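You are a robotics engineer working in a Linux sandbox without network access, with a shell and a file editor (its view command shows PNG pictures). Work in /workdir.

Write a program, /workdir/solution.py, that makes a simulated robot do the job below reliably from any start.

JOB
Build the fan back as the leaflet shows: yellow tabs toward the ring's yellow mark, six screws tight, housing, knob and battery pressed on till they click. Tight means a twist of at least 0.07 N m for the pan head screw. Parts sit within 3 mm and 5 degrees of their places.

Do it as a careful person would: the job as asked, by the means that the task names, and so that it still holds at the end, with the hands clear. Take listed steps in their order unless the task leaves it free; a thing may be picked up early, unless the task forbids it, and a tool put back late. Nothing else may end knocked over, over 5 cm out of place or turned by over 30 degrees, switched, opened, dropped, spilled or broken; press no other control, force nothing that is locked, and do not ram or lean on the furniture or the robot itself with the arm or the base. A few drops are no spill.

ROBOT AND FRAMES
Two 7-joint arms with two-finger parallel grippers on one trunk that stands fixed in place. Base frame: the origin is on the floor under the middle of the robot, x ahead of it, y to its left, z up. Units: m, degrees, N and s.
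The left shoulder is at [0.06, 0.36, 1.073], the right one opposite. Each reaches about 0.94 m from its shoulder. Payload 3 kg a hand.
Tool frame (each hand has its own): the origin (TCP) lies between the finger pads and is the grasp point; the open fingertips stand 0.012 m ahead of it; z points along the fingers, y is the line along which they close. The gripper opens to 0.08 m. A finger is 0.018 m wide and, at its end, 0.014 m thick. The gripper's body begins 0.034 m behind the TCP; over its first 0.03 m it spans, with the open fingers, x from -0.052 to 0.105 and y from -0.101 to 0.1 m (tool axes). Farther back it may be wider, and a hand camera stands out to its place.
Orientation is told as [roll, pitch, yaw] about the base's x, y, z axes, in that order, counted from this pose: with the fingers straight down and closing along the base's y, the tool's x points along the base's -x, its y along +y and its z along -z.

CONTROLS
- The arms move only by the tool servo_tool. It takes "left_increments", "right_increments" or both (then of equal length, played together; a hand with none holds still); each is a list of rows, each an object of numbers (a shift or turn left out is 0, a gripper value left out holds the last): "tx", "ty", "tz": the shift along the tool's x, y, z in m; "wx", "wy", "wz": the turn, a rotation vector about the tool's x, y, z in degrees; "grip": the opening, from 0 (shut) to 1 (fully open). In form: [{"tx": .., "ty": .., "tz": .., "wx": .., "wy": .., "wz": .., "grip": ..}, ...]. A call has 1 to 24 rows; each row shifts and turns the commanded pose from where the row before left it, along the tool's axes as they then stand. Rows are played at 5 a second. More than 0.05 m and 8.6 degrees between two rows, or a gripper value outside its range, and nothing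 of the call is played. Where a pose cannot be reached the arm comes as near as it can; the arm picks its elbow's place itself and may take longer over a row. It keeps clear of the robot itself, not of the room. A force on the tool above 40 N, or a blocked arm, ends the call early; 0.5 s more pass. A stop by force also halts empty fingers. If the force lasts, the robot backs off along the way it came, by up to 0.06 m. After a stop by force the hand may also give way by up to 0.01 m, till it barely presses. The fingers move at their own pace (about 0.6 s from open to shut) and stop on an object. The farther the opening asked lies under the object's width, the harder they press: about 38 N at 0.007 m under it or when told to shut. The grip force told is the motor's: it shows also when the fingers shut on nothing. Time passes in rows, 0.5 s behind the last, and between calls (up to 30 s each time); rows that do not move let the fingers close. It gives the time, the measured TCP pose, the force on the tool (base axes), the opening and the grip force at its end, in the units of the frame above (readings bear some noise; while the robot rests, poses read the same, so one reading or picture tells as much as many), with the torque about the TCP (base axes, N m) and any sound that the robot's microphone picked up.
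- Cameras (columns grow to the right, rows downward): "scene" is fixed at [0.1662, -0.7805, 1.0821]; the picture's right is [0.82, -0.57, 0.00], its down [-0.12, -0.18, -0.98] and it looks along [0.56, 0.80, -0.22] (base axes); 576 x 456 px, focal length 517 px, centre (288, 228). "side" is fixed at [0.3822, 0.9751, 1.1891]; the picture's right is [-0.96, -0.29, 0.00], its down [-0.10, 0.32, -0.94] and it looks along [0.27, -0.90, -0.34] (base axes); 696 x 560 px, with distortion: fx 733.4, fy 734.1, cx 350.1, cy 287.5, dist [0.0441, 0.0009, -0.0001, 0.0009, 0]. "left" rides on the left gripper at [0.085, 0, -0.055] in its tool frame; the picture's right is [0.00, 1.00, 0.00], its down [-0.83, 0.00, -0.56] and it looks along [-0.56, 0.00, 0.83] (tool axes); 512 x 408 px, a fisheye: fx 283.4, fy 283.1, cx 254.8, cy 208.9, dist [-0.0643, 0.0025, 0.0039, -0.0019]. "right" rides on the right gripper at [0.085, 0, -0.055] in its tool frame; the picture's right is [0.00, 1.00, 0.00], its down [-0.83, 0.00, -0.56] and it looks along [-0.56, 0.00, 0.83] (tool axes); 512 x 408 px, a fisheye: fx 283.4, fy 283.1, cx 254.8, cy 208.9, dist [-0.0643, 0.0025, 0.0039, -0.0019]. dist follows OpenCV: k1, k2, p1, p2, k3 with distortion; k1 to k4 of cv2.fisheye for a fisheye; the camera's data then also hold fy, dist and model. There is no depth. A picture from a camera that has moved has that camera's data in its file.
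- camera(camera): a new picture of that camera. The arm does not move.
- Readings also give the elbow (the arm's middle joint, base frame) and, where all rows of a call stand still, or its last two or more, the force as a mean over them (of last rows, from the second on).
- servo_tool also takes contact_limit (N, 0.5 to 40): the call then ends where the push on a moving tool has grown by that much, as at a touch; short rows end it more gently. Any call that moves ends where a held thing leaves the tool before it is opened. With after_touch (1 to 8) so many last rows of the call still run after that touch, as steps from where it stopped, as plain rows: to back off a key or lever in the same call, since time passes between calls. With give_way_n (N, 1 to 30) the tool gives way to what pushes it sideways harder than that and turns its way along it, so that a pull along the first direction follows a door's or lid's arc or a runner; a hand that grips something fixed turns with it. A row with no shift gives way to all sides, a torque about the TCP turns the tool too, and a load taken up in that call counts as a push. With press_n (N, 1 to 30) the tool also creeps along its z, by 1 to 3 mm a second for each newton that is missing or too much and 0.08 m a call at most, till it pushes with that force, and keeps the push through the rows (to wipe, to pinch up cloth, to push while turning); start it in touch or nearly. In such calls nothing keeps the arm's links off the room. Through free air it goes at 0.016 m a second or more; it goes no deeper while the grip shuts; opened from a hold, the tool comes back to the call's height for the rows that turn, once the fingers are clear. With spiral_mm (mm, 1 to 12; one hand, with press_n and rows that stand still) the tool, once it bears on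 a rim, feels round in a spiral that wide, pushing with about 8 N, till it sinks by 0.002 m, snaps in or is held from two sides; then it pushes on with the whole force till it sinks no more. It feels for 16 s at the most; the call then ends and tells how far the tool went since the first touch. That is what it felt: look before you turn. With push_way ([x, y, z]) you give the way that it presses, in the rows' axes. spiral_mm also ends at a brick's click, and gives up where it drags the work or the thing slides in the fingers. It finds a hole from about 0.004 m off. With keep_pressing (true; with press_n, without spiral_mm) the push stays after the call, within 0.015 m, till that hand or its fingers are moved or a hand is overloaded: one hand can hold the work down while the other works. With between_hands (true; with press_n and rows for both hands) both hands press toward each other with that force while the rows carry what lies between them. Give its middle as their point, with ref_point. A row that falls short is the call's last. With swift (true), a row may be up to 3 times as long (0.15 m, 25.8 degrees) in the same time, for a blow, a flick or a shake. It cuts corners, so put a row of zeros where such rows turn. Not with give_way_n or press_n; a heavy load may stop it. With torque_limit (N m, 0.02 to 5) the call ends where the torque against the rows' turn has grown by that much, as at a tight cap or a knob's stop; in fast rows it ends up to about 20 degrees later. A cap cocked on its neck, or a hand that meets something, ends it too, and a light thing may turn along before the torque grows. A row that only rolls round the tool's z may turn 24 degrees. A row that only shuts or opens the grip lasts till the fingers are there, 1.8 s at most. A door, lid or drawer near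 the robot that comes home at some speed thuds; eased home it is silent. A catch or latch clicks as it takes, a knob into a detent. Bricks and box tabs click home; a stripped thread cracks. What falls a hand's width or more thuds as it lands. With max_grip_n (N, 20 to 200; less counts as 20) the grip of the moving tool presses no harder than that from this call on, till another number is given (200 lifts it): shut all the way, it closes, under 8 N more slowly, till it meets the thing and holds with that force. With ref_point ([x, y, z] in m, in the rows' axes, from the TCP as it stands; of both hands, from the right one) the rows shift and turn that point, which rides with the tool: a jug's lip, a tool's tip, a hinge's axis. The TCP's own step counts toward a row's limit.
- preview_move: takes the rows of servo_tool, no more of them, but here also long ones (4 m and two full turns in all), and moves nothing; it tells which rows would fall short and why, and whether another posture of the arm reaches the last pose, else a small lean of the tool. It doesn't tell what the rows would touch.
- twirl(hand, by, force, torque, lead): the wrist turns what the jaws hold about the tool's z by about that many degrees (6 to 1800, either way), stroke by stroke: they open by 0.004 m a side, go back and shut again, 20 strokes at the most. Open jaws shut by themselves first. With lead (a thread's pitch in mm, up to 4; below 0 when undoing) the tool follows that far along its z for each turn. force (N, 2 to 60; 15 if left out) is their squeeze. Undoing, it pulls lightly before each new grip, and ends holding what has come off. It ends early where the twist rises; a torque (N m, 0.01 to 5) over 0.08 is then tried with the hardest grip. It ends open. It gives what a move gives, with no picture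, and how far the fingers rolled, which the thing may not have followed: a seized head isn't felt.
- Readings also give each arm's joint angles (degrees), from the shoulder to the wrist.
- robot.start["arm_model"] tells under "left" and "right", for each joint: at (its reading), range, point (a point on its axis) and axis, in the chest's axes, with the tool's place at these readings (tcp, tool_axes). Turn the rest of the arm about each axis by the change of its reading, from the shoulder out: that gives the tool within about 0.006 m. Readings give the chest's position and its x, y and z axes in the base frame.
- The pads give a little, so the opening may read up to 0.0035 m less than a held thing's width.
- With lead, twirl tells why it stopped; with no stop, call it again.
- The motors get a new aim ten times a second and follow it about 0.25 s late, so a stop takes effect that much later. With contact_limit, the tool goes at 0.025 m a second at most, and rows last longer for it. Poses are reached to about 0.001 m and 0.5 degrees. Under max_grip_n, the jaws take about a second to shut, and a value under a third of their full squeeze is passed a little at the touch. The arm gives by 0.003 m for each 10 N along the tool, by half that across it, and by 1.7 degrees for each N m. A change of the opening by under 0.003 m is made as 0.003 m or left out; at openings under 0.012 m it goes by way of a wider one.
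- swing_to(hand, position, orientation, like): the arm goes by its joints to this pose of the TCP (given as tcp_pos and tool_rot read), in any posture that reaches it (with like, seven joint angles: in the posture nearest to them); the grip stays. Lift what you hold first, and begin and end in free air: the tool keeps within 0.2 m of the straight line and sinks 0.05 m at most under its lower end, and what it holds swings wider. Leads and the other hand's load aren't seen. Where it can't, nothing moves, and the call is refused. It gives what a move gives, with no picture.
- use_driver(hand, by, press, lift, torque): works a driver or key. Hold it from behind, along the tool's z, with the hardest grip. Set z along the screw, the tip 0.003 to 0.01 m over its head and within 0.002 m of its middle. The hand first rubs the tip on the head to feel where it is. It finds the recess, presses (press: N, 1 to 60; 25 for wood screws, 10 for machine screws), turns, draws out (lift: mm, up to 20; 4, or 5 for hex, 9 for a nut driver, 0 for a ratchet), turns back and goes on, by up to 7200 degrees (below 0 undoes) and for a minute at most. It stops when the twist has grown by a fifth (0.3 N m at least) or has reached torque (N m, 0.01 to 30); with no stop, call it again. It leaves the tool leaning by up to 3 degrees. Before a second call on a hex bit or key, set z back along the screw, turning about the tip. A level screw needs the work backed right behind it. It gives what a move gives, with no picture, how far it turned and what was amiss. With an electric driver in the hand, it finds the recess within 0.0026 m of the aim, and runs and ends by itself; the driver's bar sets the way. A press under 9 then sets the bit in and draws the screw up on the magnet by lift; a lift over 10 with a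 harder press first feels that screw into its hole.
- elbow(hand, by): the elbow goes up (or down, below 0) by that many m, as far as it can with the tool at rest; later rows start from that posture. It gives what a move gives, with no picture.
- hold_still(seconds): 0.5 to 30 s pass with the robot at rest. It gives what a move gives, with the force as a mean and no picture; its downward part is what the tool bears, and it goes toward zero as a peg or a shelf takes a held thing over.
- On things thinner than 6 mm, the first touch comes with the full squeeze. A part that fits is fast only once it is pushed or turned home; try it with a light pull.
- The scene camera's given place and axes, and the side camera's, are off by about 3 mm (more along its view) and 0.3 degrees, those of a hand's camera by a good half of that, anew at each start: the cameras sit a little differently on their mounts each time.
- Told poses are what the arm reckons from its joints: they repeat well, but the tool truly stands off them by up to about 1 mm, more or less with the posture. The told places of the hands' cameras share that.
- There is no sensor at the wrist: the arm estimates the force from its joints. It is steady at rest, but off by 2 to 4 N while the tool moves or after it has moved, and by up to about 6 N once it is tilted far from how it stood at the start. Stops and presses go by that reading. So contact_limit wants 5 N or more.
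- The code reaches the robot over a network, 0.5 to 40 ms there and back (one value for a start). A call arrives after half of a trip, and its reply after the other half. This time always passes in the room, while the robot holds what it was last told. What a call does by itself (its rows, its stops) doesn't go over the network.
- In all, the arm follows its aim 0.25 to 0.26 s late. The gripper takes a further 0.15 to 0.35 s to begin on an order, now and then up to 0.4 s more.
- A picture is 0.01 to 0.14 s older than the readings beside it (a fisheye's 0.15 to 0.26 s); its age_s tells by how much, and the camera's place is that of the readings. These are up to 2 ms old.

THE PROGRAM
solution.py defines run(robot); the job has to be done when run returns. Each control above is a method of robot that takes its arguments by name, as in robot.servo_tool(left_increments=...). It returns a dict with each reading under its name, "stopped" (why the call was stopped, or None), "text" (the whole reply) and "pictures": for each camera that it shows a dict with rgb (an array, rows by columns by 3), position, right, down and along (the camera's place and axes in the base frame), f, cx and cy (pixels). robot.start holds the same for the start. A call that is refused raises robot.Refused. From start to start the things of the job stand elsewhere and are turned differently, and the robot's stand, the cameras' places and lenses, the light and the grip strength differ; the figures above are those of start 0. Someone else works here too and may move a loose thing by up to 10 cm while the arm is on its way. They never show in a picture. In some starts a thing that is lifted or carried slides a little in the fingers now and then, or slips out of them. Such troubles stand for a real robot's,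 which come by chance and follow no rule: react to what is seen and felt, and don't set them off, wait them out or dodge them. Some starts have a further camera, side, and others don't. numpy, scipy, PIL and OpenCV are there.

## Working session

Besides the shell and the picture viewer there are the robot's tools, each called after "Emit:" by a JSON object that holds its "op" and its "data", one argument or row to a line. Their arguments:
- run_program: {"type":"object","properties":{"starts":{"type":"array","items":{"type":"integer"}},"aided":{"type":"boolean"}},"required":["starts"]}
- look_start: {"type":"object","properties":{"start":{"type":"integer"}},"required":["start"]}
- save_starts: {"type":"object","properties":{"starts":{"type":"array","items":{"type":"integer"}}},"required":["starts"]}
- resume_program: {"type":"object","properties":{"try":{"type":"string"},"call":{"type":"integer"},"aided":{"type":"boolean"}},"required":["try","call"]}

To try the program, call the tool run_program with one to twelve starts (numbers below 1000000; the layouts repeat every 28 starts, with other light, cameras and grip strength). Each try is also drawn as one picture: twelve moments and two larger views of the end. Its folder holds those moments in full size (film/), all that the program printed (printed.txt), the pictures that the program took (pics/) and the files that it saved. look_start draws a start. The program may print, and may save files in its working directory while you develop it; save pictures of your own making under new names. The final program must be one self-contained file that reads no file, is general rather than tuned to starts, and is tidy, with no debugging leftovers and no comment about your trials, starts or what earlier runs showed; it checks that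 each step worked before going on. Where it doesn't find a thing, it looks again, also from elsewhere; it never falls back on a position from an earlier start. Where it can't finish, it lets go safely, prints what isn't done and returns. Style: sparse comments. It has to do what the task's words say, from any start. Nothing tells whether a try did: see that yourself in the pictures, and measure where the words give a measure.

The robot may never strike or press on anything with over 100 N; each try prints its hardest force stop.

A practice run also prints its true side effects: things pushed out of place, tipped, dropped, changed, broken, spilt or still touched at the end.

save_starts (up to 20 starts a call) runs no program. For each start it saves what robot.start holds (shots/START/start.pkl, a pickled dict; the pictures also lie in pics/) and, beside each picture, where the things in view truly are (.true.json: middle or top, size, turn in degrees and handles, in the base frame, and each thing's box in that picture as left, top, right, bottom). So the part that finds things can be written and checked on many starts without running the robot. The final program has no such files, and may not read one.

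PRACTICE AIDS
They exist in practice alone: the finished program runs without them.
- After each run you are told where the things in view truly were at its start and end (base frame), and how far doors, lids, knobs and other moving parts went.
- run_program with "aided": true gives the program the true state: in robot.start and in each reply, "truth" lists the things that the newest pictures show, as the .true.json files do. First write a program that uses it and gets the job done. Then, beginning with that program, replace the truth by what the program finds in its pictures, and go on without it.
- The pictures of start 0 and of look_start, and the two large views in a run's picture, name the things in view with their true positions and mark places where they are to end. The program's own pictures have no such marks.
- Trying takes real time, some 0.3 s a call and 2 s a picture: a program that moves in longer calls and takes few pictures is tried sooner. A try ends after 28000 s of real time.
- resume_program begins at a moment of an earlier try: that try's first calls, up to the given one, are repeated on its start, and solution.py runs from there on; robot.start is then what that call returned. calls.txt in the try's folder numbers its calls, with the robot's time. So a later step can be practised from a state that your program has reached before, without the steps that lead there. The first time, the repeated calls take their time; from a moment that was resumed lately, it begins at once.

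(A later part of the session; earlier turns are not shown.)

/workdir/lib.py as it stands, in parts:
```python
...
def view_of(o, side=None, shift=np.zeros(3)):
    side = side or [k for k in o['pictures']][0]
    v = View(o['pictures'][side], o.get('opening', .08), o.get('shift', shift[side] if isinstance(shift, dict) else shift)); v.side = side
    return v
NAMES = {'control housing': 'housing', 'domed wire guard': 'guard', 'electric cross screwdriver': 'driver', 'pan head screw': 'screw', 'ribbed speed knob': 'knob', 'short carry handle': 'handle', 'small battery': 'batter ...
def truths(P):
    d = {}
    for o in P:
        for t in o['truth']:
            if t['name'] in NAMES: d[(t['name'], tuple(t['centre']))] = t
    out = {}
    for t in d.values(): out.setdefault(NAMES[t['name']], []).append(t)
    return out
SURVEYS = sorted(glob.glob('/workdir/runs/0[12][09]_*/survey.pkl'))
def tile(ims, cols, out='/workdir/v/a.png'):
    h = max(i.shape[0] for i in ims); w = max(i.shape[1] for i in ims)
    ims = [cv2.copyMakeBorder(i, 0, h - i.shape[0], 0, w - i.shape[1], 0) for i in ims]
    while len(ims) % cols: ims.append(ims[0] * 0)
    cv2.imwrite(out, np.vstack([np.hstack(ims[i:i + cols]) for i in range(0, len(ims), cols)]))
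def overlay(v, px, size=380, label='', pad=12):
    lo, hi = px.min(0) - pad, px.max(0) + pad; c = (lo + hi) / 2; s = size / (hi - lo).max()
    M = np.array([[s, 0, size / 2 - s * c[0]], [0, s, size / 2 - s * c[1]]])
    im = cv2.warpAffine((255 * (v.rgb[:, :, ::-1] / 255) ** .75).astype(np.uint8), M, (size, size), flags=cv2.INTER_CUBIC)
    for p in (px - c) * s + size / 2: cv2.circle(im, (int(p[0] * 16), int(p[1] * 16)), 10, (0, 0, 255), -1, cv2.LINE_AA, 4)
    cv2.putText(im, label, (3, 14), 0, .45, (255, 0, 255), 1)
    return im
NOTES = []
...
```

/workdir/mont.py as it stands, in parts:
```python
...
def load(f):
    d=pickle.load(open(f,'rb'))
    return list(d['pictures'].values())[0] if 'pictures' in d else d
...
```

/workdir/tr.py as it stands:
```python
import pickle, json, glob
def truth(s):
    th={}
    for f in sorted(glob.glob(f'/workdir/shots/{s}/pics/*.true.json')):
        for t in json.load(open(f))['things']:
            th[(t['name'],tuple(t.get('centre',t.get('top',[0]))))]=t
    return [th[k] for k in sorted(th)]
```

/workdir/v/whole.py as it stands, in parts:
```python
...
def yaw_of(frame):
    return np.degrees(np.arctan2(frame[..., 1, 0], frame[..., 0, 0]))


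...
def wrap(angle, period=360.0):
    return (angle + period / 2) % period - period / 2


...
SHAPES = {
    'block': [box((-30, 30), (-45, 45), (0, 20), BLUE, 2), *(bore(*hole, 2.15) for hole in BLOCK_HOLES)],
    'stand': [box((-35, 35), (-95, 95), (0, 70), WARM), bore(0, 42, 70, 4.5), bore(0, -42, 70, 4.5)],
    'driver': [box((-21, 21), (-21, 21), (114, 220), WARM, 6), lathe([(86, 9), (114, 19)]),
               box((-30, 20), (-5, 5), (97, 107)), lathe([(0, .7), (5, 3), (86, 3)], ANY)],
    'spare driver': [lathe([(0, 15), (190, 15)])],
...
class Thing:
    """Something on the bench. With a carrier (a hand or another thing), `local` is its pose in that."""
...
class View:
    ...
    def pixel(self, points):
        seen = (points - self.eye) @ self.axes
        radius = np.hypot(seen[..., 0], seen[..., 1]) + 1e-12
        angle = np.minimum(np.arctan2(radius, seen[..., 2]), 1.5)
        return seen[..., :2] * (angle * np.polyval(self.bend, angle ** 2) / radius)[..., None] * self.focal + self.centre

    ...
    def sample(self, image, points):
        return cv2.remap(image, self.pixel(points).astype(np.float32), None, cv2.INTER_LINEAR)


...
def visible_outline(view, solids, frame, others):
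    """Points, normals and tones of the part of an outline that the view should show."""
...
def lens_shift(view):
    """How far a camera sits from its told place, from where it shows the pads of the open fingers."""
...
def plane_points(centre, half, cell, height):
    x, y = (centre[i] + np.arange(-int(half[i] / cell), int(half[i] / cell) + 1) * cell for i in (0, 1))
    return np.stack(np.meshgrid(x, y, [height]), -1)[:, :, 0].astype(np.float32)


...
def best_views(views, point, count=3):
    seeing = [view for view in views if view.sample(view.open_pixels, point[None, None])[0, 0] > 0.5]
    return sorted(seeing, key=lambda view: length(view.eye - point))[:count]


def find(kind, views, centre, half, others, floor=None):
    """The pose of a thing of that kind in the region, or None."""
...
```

```bash
cd /workdir && cat > t3.py <<'E'
from lib import *
ims=[]
for f in SURVEYS:
    P=pickle.load(open(f,'rb')); T=truths(P)
    sh={h:lens_shift(view_of(P[0],h))[0] for h in ('left','right')}
    V=[view_of(P[0],h,sh) for h in sh]+[view_of(o,None,sh) for o in P[1:]]
    C=np.array(T['ring'][0]['centre']); things=[]; out=[]
    t0=time.time()
    def go(kind,centre,half,ref,yaw=None):
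        NOTES.clear(); t=time.time()
        fr=find(kind,V,centre,half,things)
        if fr is None: print('   ',kind,'NOT FOUND',NOTES); return
        v=best_views(V,fr[:3,3])[0]
        ims.append(overlay(v,v.pixel(visible_outline(v,SHAPES[kind],fr,things)[0]),220,kind))
        things.append(Thing(kind,fr))
        print('   %8s'%kind,((fr[:2,3]-ref[:2])*1000).round(1),round(float(wrap(yaw_of(fr)-(yaw or 0))),1),NOTES[-1][2],'%.1fs'%(time.time()-t))
        return fr
    print(f,C)
    b=go('block',(.65,-.15),(.35,.35),C+(-.03,-.235,0))
    go('jig',b[:2,3]+(.03,.235),(.22,.22),C)
    go('ring',C[:2],(.18,.18),C,T['ring'][0]['yaw'])
    go('stand',C[:2]+(.125,-.375),(.15,.18),C+(.125,-.375,0))
    for k,c,h in [('guard',(0,.35),(.3,.3)),('housing',(0,-.3),(.33,.33)),('battery',(0,-.3),(.33,.33)),('handle',(0,-.3),(.33,.33)),('knob',(0,-.3),(.33,.33))]:
        go(k,C[:2]+c,h,np.array(T[k][0]['centre']),T[k][0]['yaw'])
tile(ims,9)
E
python t3.py
```

```text
/workdir/runs/019_start32/survey.pkl [0.805 0.1   0.778]
      block [0.1 0. ] 179.9 [[0.72, 0.71], [0.72, 0.71], [0.34, 0.55]] 1.0s
        jig [-1.1 -0.1] -0.1 [[0.71, 0.6], [0.71, 0.6], [0.7, 0.6]] 0.5s
       ring [ 0.8 -0.1] -0.3 [[0.7, 0.46], [0.66, 0.25], [0.66, 0.25]] 1.5s
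      stand [-0.6  0.6] -0.1 [[0.63, 0.31], [0.63, 0.31], [0.43, 0.3]] 0.5s
      guard [-0.   0.5] 0.4 [[0.71, 0.46], [0.46, 0.37], [0.42, 0.31]] 1.0s
    housing [ 0.1 -0.8] 0.3 [[0.42, 0.58], [0.69, 0.58], [0.32, 0.51]] 0.7s
    battery [-0.1  0. ] 179.9 [[0.72, 0.56], [0.71, 0.56], [0.49, 0.49]] 0.5s
     handle [0.4 0.4] -0.3 [[0.74, 0.61], [0.57, 0.4], [0.47, 0.26]] 0.9s
       knob [0.5 0. ] 10.6 [[0.85, 0.78], [0.68, 0.22]] 0.1s
/workdir/runs/019_start36/survey.pkl [0.455 0.05  0.778]
      block [ 0.7 -1.4] 179.9 [[0.71, 0.73], [0.72, 0.73], [0.35, 0.6]] 1.0s
        jig [ 2.9 -1.9] 0.0 [[0.7, 0.65], [0.7, 0.65], [0.7, 0.65]] 0.5s
       ring [ 0.5 -1.6] 0.0 [[0.69, 0.5], [0.11, 0.26], [0.11, 0.24]] 1.6s
      stand [ 0.3 -1. ] 179.9 [[0.66, 0.33], [0.66, 0.33], [0.43, 0.31]] 0.5s
      guard [-0.  -1.4] -0.6 [[0.66, 0.47], [0.41, 0.38], [0.39, 0.37]] 1.0s
    housing [ 0.4 -1.9] 0.3 [[0.67, 0.63], [0.4, 0.63], [0.38, 0.57]] 0.7s
    battery [-0.3 -2. ] 0.0 [[0.77, 0.66], [0.78, 0.66], [0.53, 0.53]] 0.5s
     handle [-0.4 -1.1] 0.4 [[0.7, 0.61], [0.56, 0.4], [0.43, 0.3]] 0.8s
       knob [ 0.4 -2.2] -29.2 [[0.86, 0.76], [0.39, 0.29]] 0.1s
/workdir/runs/020_start37/survey.pkl [0.705 0.    0.778]
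      block [0.6 1.6] 179.9 [[0.72, 0.65], [0.72, 0.65], [0.34, 0.53]] 1.0s
        jig [2.7 1.7] -180.0 [[0.67, 0.63], [0.67, 0.63], [0.67, 0.63]] 0.5s
       ring [0.5 1.9] -0.3 [[0.68, 0.49], [0.13, 0.3], [0.3, 0.29]] 1.3s
      stand [0.5 1.6] -180.0 [[0.65, 0.35], [0.65, 0.35], [0.41, 0.33]] 0.5s
      guard [-0.8  0.3] 0.0 [[0.72, 0.49], [0.49, 0.45], [0.43, 0.36]] 1.0s
    housing [0.7 0.3] -0.5 [[0.46, 0.6], [0.7, 0.6], [0.35, 0.5]] 0.7s
    battery [ 0.5 -0.1] -0.4 [[0.74, 0.61], [0.73, 0.61], [0.47, 0.53]] 0.5s
     handle [-0.9  1.4] 0.4 [[0.69, 0.63], [0.52, 0.37], [0.45, 0.32]] 0.8s
       knob [-0.2 -0.1] -90.5 [[0.85, 0.85]] 0.1s
/workdir/runs/020_start43/survey.pkl [0.605 0.2   0.778]
      block [0.5 0.1] -179.8 [[0.68, 0.68], [0.68, 0.68], [0.33, 0.59]] 1.0s
        jig [ 2.6 -0.1] 90.1 [[0.67, 0.66], [0.67, 0.66], [0.67, 0.66]] 0.5s
       ring [ 0.4 -0.1] -0.1 [[0.62, 0.47], [0.09, 0.3], [0.09, 0.28]] 1.4s
      stand [0.6 0.1] 179.9 [[0.66, 0.35], [0.66, 0.35], [0.4, 0.34]] 0.5s
      guard [-0.2 -0.8] 0.3 [[0.67, 0.51], [0.6, 0.38], [0.39, 0.35]] 0.9s
    housing [ 0.8 -0.8] -0.3 [[0.41, 0.69], [0.68, 0.69], [0.41, 0.55]] 0.6s
    battery [ 0.7 -0.4] -0.5 [[0.76, 0.62], [0.76, 0.62], [0.53, 0.51]] 0.5s
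     handle [0.4 1.2] 0.5 [[0.68, 0.63], [0.53, 0.43], [0.48, 0.29]] 0.8s
       knob [-0.3 -1.3] -76.0 [[0.86, 0.82]] 0.1s
/workdir/runs/020_start44/survey.pkl [0.705 0.1   0.778]
      block [ 1.  -0.2] -179.9 [[0.68, 0.72], [0.69, 0.72], [0.34, 0.57]] 0.9s
        jig [ 3.6 -1.3] 90.2 [[0.64, 0.63], [0.64, 0.63], [0.64, 0.63]] 0.5s
       ring [ 2.7 -1.1] -0.1 [[0.58, 0.48], [0.13, 0.25], [0.13, 0.24]] 1.5s
      stand [1.  0.6] 180.0 [[0.63, 0.31], [0.63, 0.31], [0.56, 0.3]] 0.5s
      guard [ 1.9 -1.4] -0.1 [[0.67, 0.49], [0.46, 0.41], [0.49, 0.37]] 1.0s
    housing [ 0.6 -0.9] -0.3 [[0.66, 0.64], [0.47, 0.64], [0.37, 0.57]] 0.7s
    battery [1. 0.] -0.4 [[0.74, 0.57], [0.74, 0.57], [0.52, 0.49]] 0.5s
     handle [1.  0.7] 0.2 [[0.71, 0.55], [0.57, 0.34], [0.49, 0.27]] 0.8s
       knob [0.4 0.9] 83.6 [[0.78, 0.73], [0.3, 0.27]] 0.1s
/workdir/runs/020_start49/survey.pkl [0.605 0.1   0.778]
      block [1.4 0.7] 0.1 [[0.67, 0.69], [0.67, 0.69], [0.34, 0.56]] 1.0s
        jig [3.4 0.5] 0.3 [[0.67, 0.59], [0.66, 0.59], [0.66, 0.59]] 0.5s
       ring [0.5 0.7] 0.0 [[0.65, 0.5], [0.13, 0.28], [0.13, 0.27]] 1.4s
      stand [-0.6 -0.1] 1.2 [[0.52, 0.32], [0.52, 0.32], [0.53, 0.31]] 0.6s
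      guard [-1.4  0.6] -0.3 [[0.72, 0.42], [0.72, 0.37], [0.46, 0.32]] 1.0s
    housing [ 0.8 -2.3] -179.9 [[0.32, 0.57], [0.37, 0.57], [0.43, 0.54]] 0.8s
    battery [ 1.3 -0.7] -0.1 [[0.73, 0.65], [0.74, 0.65], [0.48, 0.54]] 0.5s
     handle [0.7 1.7] -0.2 [[0.71, 0.59], [0.53, 0.37], [0.42, 0.29]] 0.8s
       knob [ 1.5 -0.3] 23.0 [[0.88, 0.82], [0.24, 0.35], [0.29, 0.24]] 0.2s
/workdir/runs/020_start55/survey.pkl [0.755 0.05  0.778]
      block [1.4 0.7] -179.7 [[0.7, 0.66], [0.7, 0.66], [0.34, 0.56]] 1.0s
        jig [-2.2  0.5] -179.7 [[0.65, 0.61], [0.65, 0.61], [0.66, 0.61]] 0.5s
       ring [0.4 0.8] 0.4 [[0.66, 0.46], [0.12, 0.26], [0.1, 0.24]] 1.3s
      stand [ 2.  27.3] 0.1 [[0.41, 0.31], [0.41, 0.31], [0.25, 0.3]] 0.5s
      guard [-1.1 -1.3] -0.2 [[0.71, 0.42], [0.47, 0.35], [0.4, 0.29]] 0.9s
    housing [1.8 0.4] -0.1 [[0.7, 0.56], [0.46, 0.56], [0.37, 0.56]] 0.7s
    battery [ 1.3 -0.5] -179.9 [[0.77, 0.67], [0.77, 0.67], [0.51, 0.51]] 0.4s
     handle [ 1.9 -0.6] 0.3 [[0.67, 0.65], [0.5, 0.39], [0.47, 0.34]] 0.9s
       knob [0.8 1.9] -113.5 [[0.87, 0.75], [0.26, 0.26], [0.08, 0.24]] 0.2s
```

View /workdir/v/a.png

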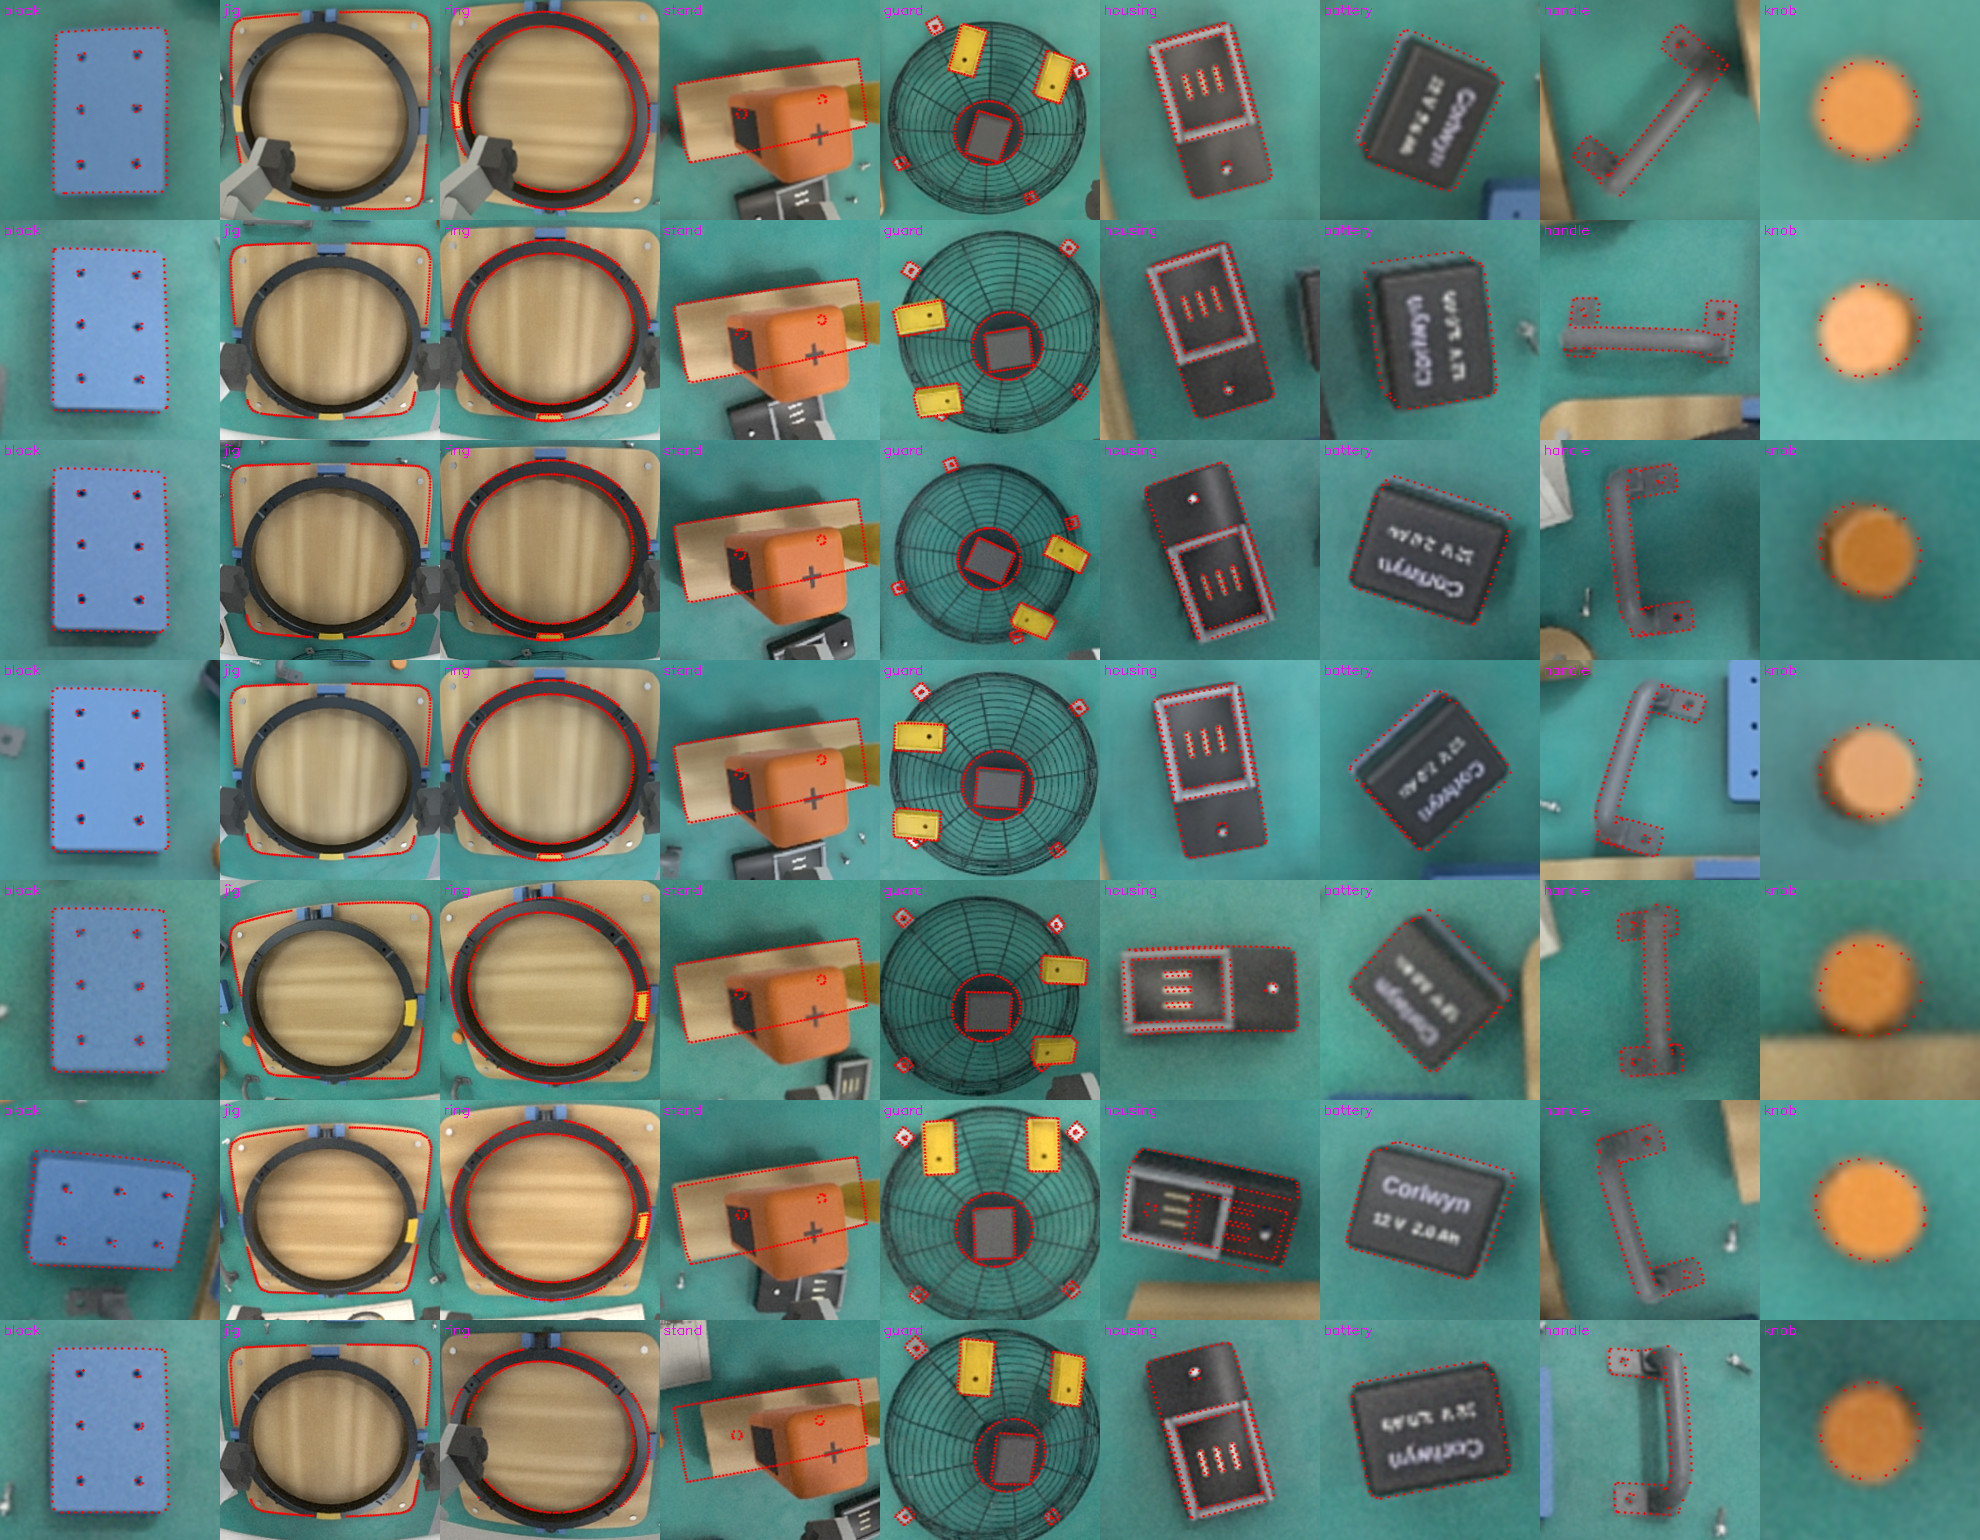

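```bash
cd /workdir && cat > t4.py <<'E'
from lib import *
import tr
for s in range(28):
    T=tr.truth(s); C=np.array([t for t in T if t['name']=='rim ring'][0]['centre'])
    o=[t for t in T if t['name'] not in NAMES and 'screwdriver' not in t['name']]
    far=max([(np.round(np.array(t['centre'][:2])-C[:2],2).tolist(),NAMES[t['name']]) for t in T if t['name'] in NAMES and NAMES[t['name']] not in('driver',)])
    print(s,C[:2],[(t['name'][:8],np.round(np.array(t['centre'][:2])-C[:2],2).tolist(),t['size'] if s<2 else '',round(t['yaw'])) for t in o],far)
ims=[]
for f in SURVEYS[5:6]:
    P=pickle.load(open(f,'rb'))
    ims+=[cv2.resize(p['rgb'][:,:,::-1],(400,320)) for o in P for k,p in o['pictures'].items() if k!='side']
tile(ims,4)
E
python t4.py
```

```text
0 [0.755 0.1  ] [] ([0.11, -0.21], 'handle')Traceback (most recent call last):
  File "/workdir/t4.py", line 7, in <module>
    print(s,C[:2],[(t['name'][:8],np.round(np.array(t['centre'][:2])-C[:2],2).tolist(),t['size'] if s<2 else '',round(t['yaw'])) for t in o],far)
                                                                                       ~^^^^^^^^
KeyError: 'size'
```

View /workdir/v/a.png

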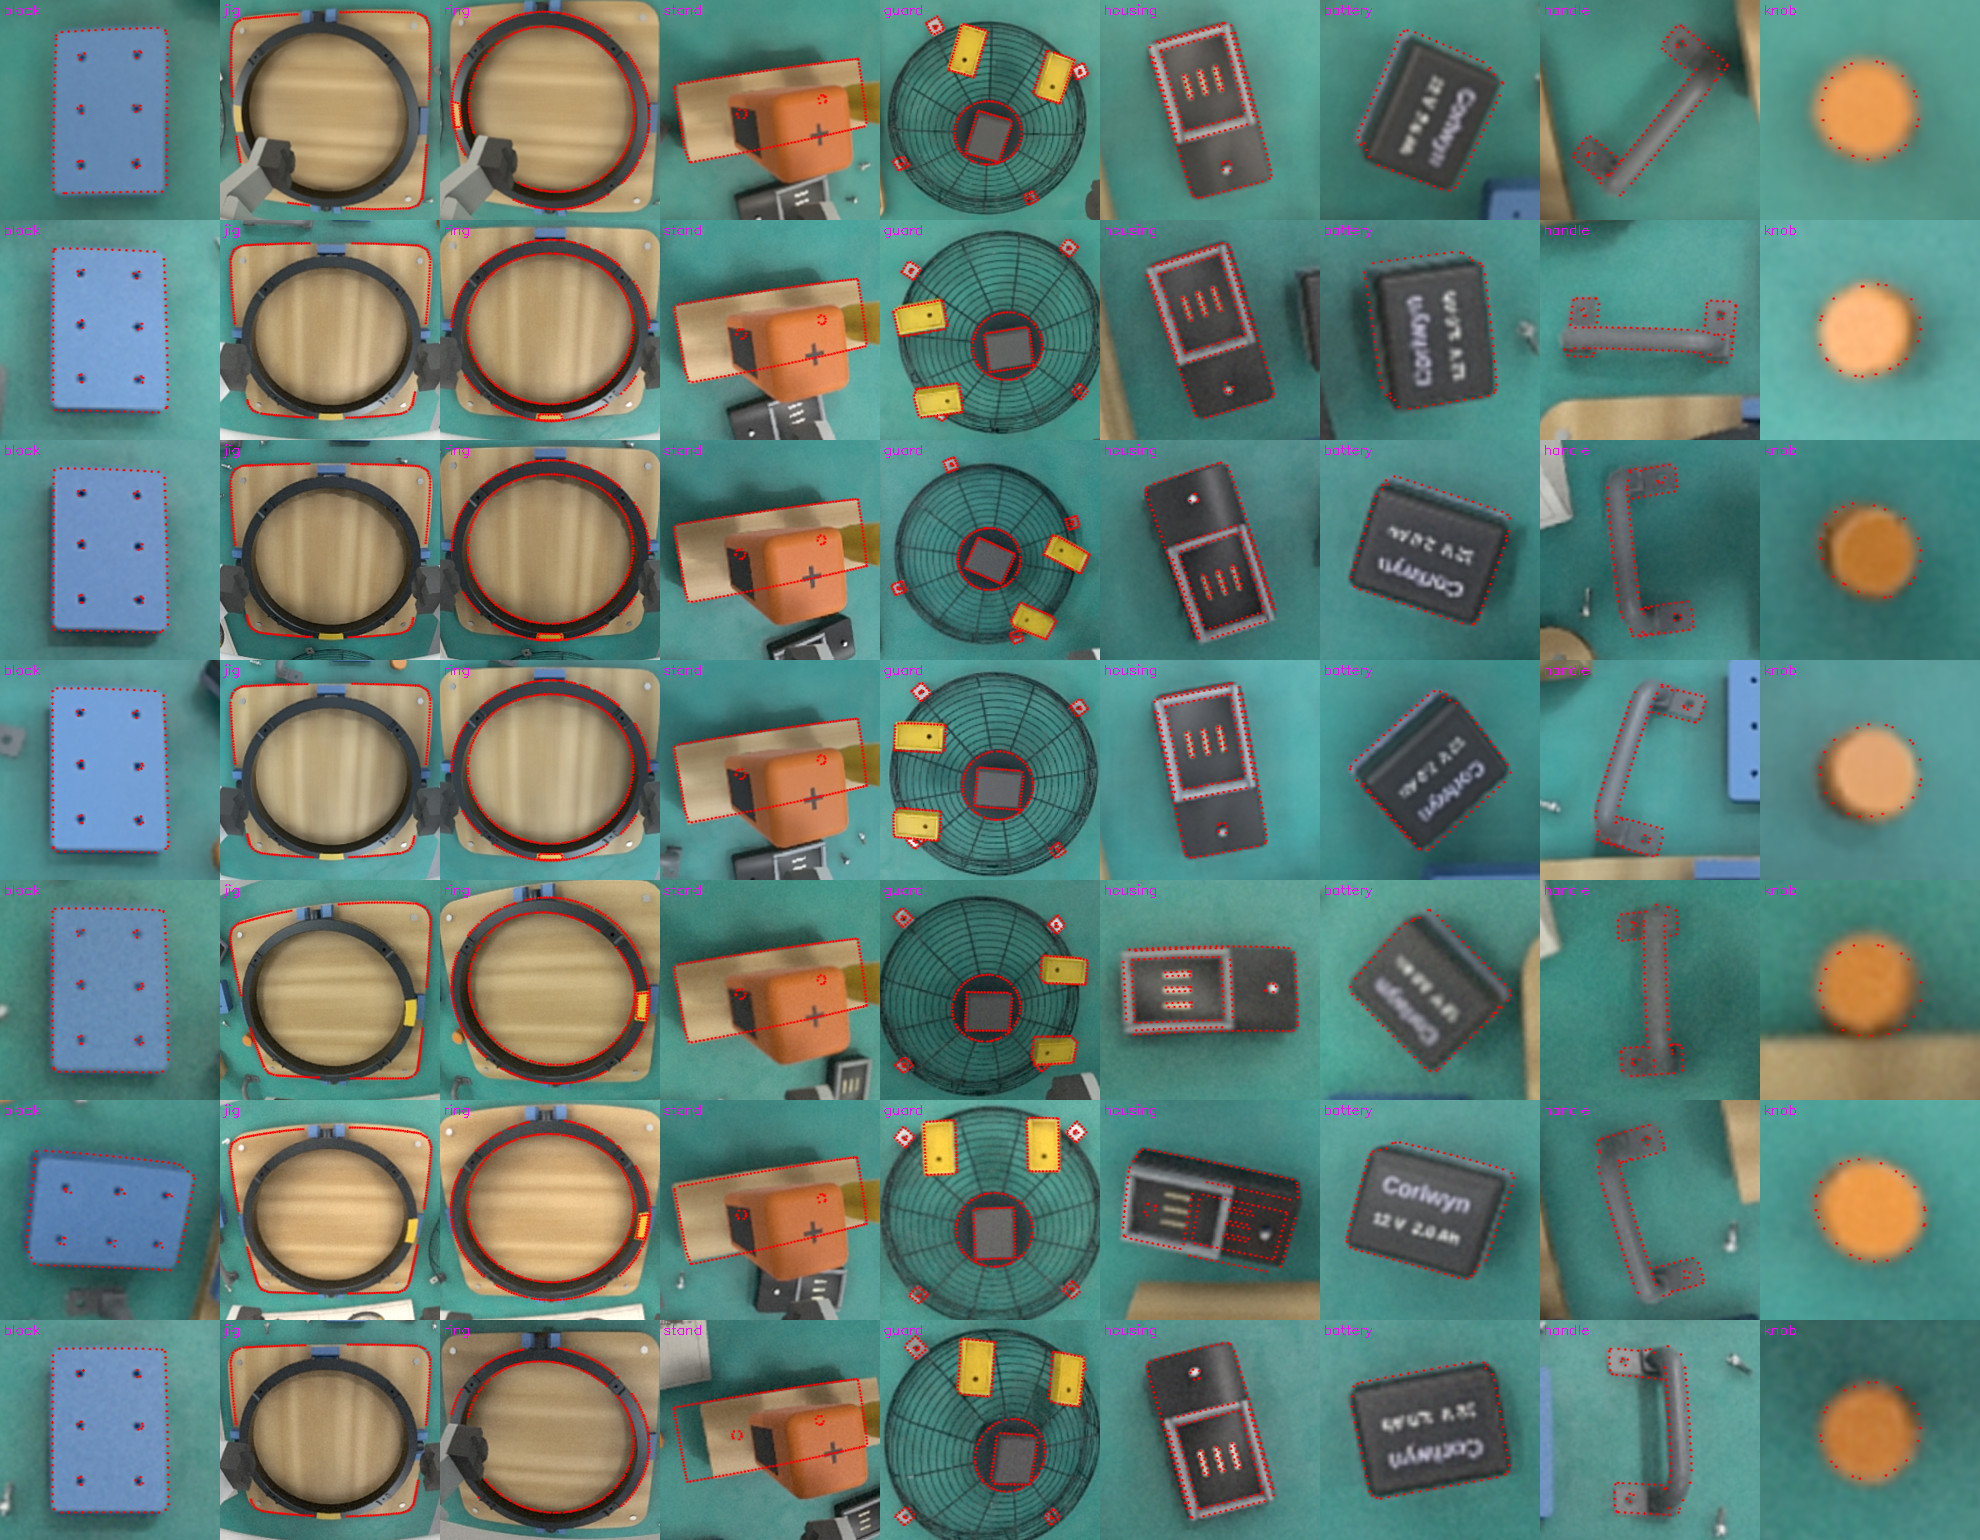

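```bash
cd /workdir && sed -i "s/t\['size'\] if s<2/t if s<2/" t4.py && python t4.py
```

```text
0 [0.755 0.1  ] [] ([0.11, -0.21], 'handle')Traceback (most recent call last):
  File "/workdir/t4.py", line 7, in <module>
    print(s,C[:2],[(t['name'][:8],np.round(np.array(t['centre'][:2])-C[:2],2).tolist(),t if s<2 else '',round(t['yaw'])) for t in o],far)
                                                                                                              ~^^^^^^^
KeyError: 'yaw'
```

```bash
cd /workdir && sed -i "s/round(t\['yaw'\])/t.get('yaw')/" t4.py && python t4.py
```

```text
0 [0.755 0.1  ] [] ([0.11, -0.21], 'handle')
1 [0.755 0.05 ] [('way bar ', [0.12, -0.33], {'name': 'way bar (green end pushed in: it drives in; red: o', 'centre': [0.874, -0.283, 0.858], 'moves': 'slides', 'axis': [-1.0, 0.0, -0.01], 'now': 0.005, 'shut_open': [-0.005, 0.005], 'box': [529, 336, 575, 347]}, None)] ([0.14, -0.22], 'handle')
2 [0.605 0.1  ] [('leaflet', [0.34, -0.06], '', -94.0), ('way bar ', [0.12, -0.33], '', None)] ([0.1, -0.2], 'handle')
3 [0.755 0.   ] [('way bar ', [0.12, -0.33], '', None)] ([0.16, -0.19], 'handle')
4 [0.805 0.1  ] [('way bar ', [0.12, -0.33], '', None)] ([0.09, -0.22], 'handle')
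5 [0.605 0.1  ] [('leaflet', [0.34, 0.12], '', -84.0), ('way bar ', [0.12, -0.33], '', None)] ([0.2, -0.13], 'screw')
6 [0.705 0.1  ] [('way bar ', [0.12, -0.33], '', None)] ([0.08, -0.2], 'handle')
7 [0.805 0.1  ] [('way bar ', [0.12, -0.33], '', None)] ([0.1, -0.21], 'handle')
8 [0.455 0.05 ] [('way bar ', [0.12, -0.33], '', None)] ([0.18, -0.26], 'screw')
9 [0.705 0.   ] [('way bar ', [0.12, -0.33], '', None)] ([0.2, -0.2], 'handle')
10 [0.805 0.1  ] [] ([0.06, -0.23], 'handle')
11 [0.655 0.15 ] [('way bar ', [0.12, -0.33], '', None)] ([0.11, -0.23], 'handle')
12 [0.755 0.05 ] [('way bar ', [0.12, -0.33], '', None)] ([0.14, -0.23], 'screw')
13 [0.755 0.1  ] [('way bar ', [0.12, -0.33], '', None)] ([0.14, -0.19], 'handle')
14 [0.555 0.05 ] [('leaflet', [0.31, -0.04], '', -98.0), ('way bar ', [0.12, -0.33], '', None)] ([0.13, -0.18], 'screw')
15 [0.605 0.2  ] [('way bar ', [0.12, -0.33], '', None)] ([0.19, -0.17], 'screw')
16 [0.705 0.1  ] [('way bar ', [0.12, -0.33], '', None)] ([0.22, -0.21], 'handle')
17 [0.555 0.05 ] [('way bar ', [0.12, -0.33], '', None)] ([0.18, -0.09], 'screw')
18 [0.655 0.   ] [('way bar ', [0.12, -0.33], '', None)] ([0.2, -0.06], 'knob')
19 [0.705 0.1  ] [('way bar ', [0.12, -0.33], '', None)] ([0.16, -0.18], 'screw')
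20 [ 0.655 -0.05 ] [('way bar ', [0.12, -0.33], '', None)] ([0.17, -0.25], 'screw')
21 [0.605 0.1  ] [('way bar ', [0.12, -0.33], '', None)] ([0.16, -0.24], 'screw')
22 [0.705 0.   ] [] ([0.11, -0.2], 'handle')
23 [0.605 0.1  ] [('way bar ', [0.12, -0.33], '', None)] ([0.17, -0.22], 'screw')
24 [ 0.655 -0.05 ] [('way bar ', [0.12, -0.33], '', None)] ([0.15, -0.23], 'handle')
25 [0.755 0.   ] [] ([0.15, -0.23], 'battery')
26 [0.655 0.1  ] [('way bar ', [0.12, -0.33], '', None)] ([0.1, -0.22], 'handle')
27 [0.755 0.05 ] [] ([0.13, -0.22], 'knob')
```

View /workdir/v/a.png

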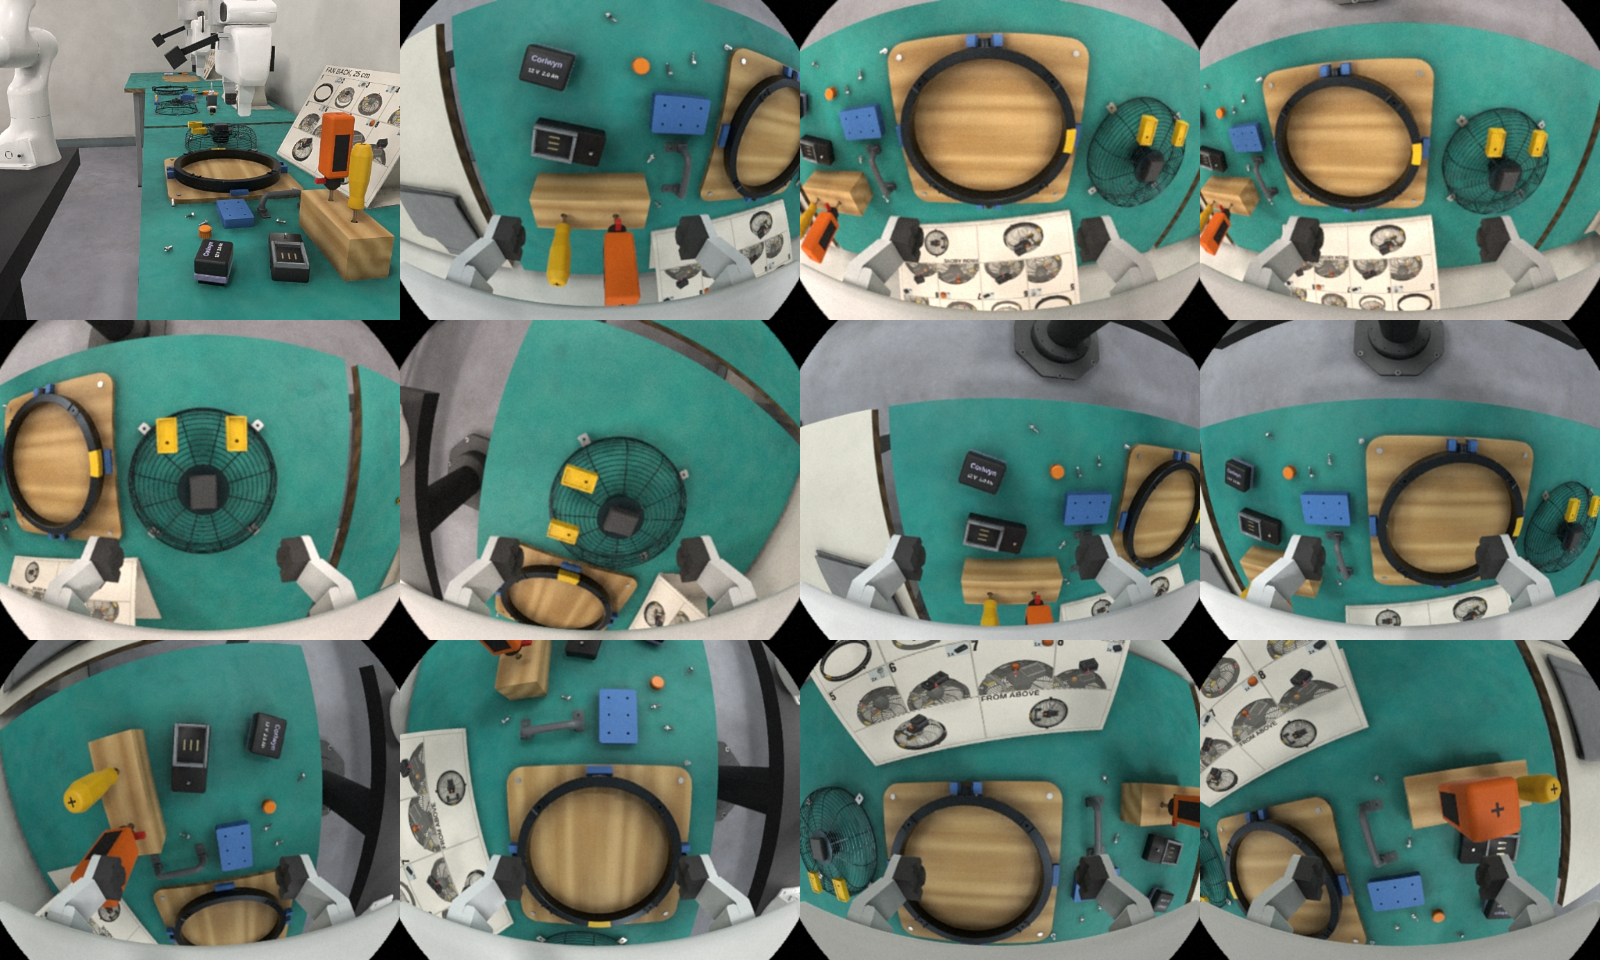

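```bash
cd /workdir && python - <<'E'
from lib import *
for f in SURVEYS:
    P=pickle.load(open(f,'rb')); C=truths(P)['ring'][0]['centre']
    L=[t for o in P for t in o['truth'] if t['name'].startswith('leaf')]
    print(C,{k:v for k,v in L[0].items() if k!='box'} if L else None)
E
```

```text
[0.805, 0.1, 0.778] None
[0.455, 0.05, 0.778] {'name': 'leaflet', 'centre': [0.792, -0.015, 0.883], 'size': [0.42, 0.193, 0.265], 'yaw': -95.0, 'tilt': 0, 'foot_top_z': [0.75, 1.015]}
[0.705, 0.0, 0.778] {'name': 'leaflet', 'centre': [1.018, 0.061, 0.883], 'size': [0.42, 0.193, 0.265], 'yaw': -88.0, 'tilt': 0, 'foot_top_z': [0.75, 1.015]}
[0.605, 0.2, 0.778] {'name': 'leaflet', 'centre': [0.954, 0.273, 0.883], 'size': [0.42, 0.193, 0.265], 'yaw': -92.0, 'tilt': 0, 'foot_top_z': [0.75, 1.015]}
[0.705, 0.1, 0.778] {'name': 'leaflet', 'centre': [1.035, 0.164, 0.883], 'size': [0.42, 0.193, 0.265], 'yaw': -82.0, 'tilt': 0, 'foot_top_z': [0.75, 1.015]}
[0.605, 0.1, 0.778] {'name': 'leaflet', 'centre': [0.924, 0.084, 0.883], 'size': [0.42, 0.193, 0.265], 'yaw': -81.0, 'tilt': 0, 'foot_top_z': [0.75, 1.015]}
[0.755, 0.05, 0.778] {'name': 'leaflet', 'centre': [1.036, -0.037, 0.883], 'size': [0.42, 0.193, 0.265], 'yaw': -89.0, 'tilt': 0, 'foot_top_z': [0.75, 1.015]}
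```

```bash
cd /workdir && python - <<'E'
from lib import *
ims=[]
for f in [SURVEYS[i] for i in (1,3)]:
    P=pickle.load(open(f,'rb')); C=np.array(truths(P)['ring'][0]['centre'])
    sh={h:lens_shift(view_of(P[0],h))[0] for h in ('left','right')}
    V=[view_of(o,None,sh) for o in P[1:]]
    for d,z in [((.145,0),.78),((-.145,0),.78),((0,-.145),.78),((-.135,-.135),.762)]:
        c=np.array([*(C[:2]+d),z]); v=best_views(V,c)[0]
        pts=plane_points(c,(.04,.04),.0002,z); im=(255*(v.sample(v.rgb,pts)[:,:,::-1]/255)**.6).astype(np.uint8).copy()
        for k in range(0,401,50): im[k,::4]=(0,0,255); im[::4,k]=(0,0,255)
        ims.append(im)
tile(ims,4)
E
```

```text
(no output)
```

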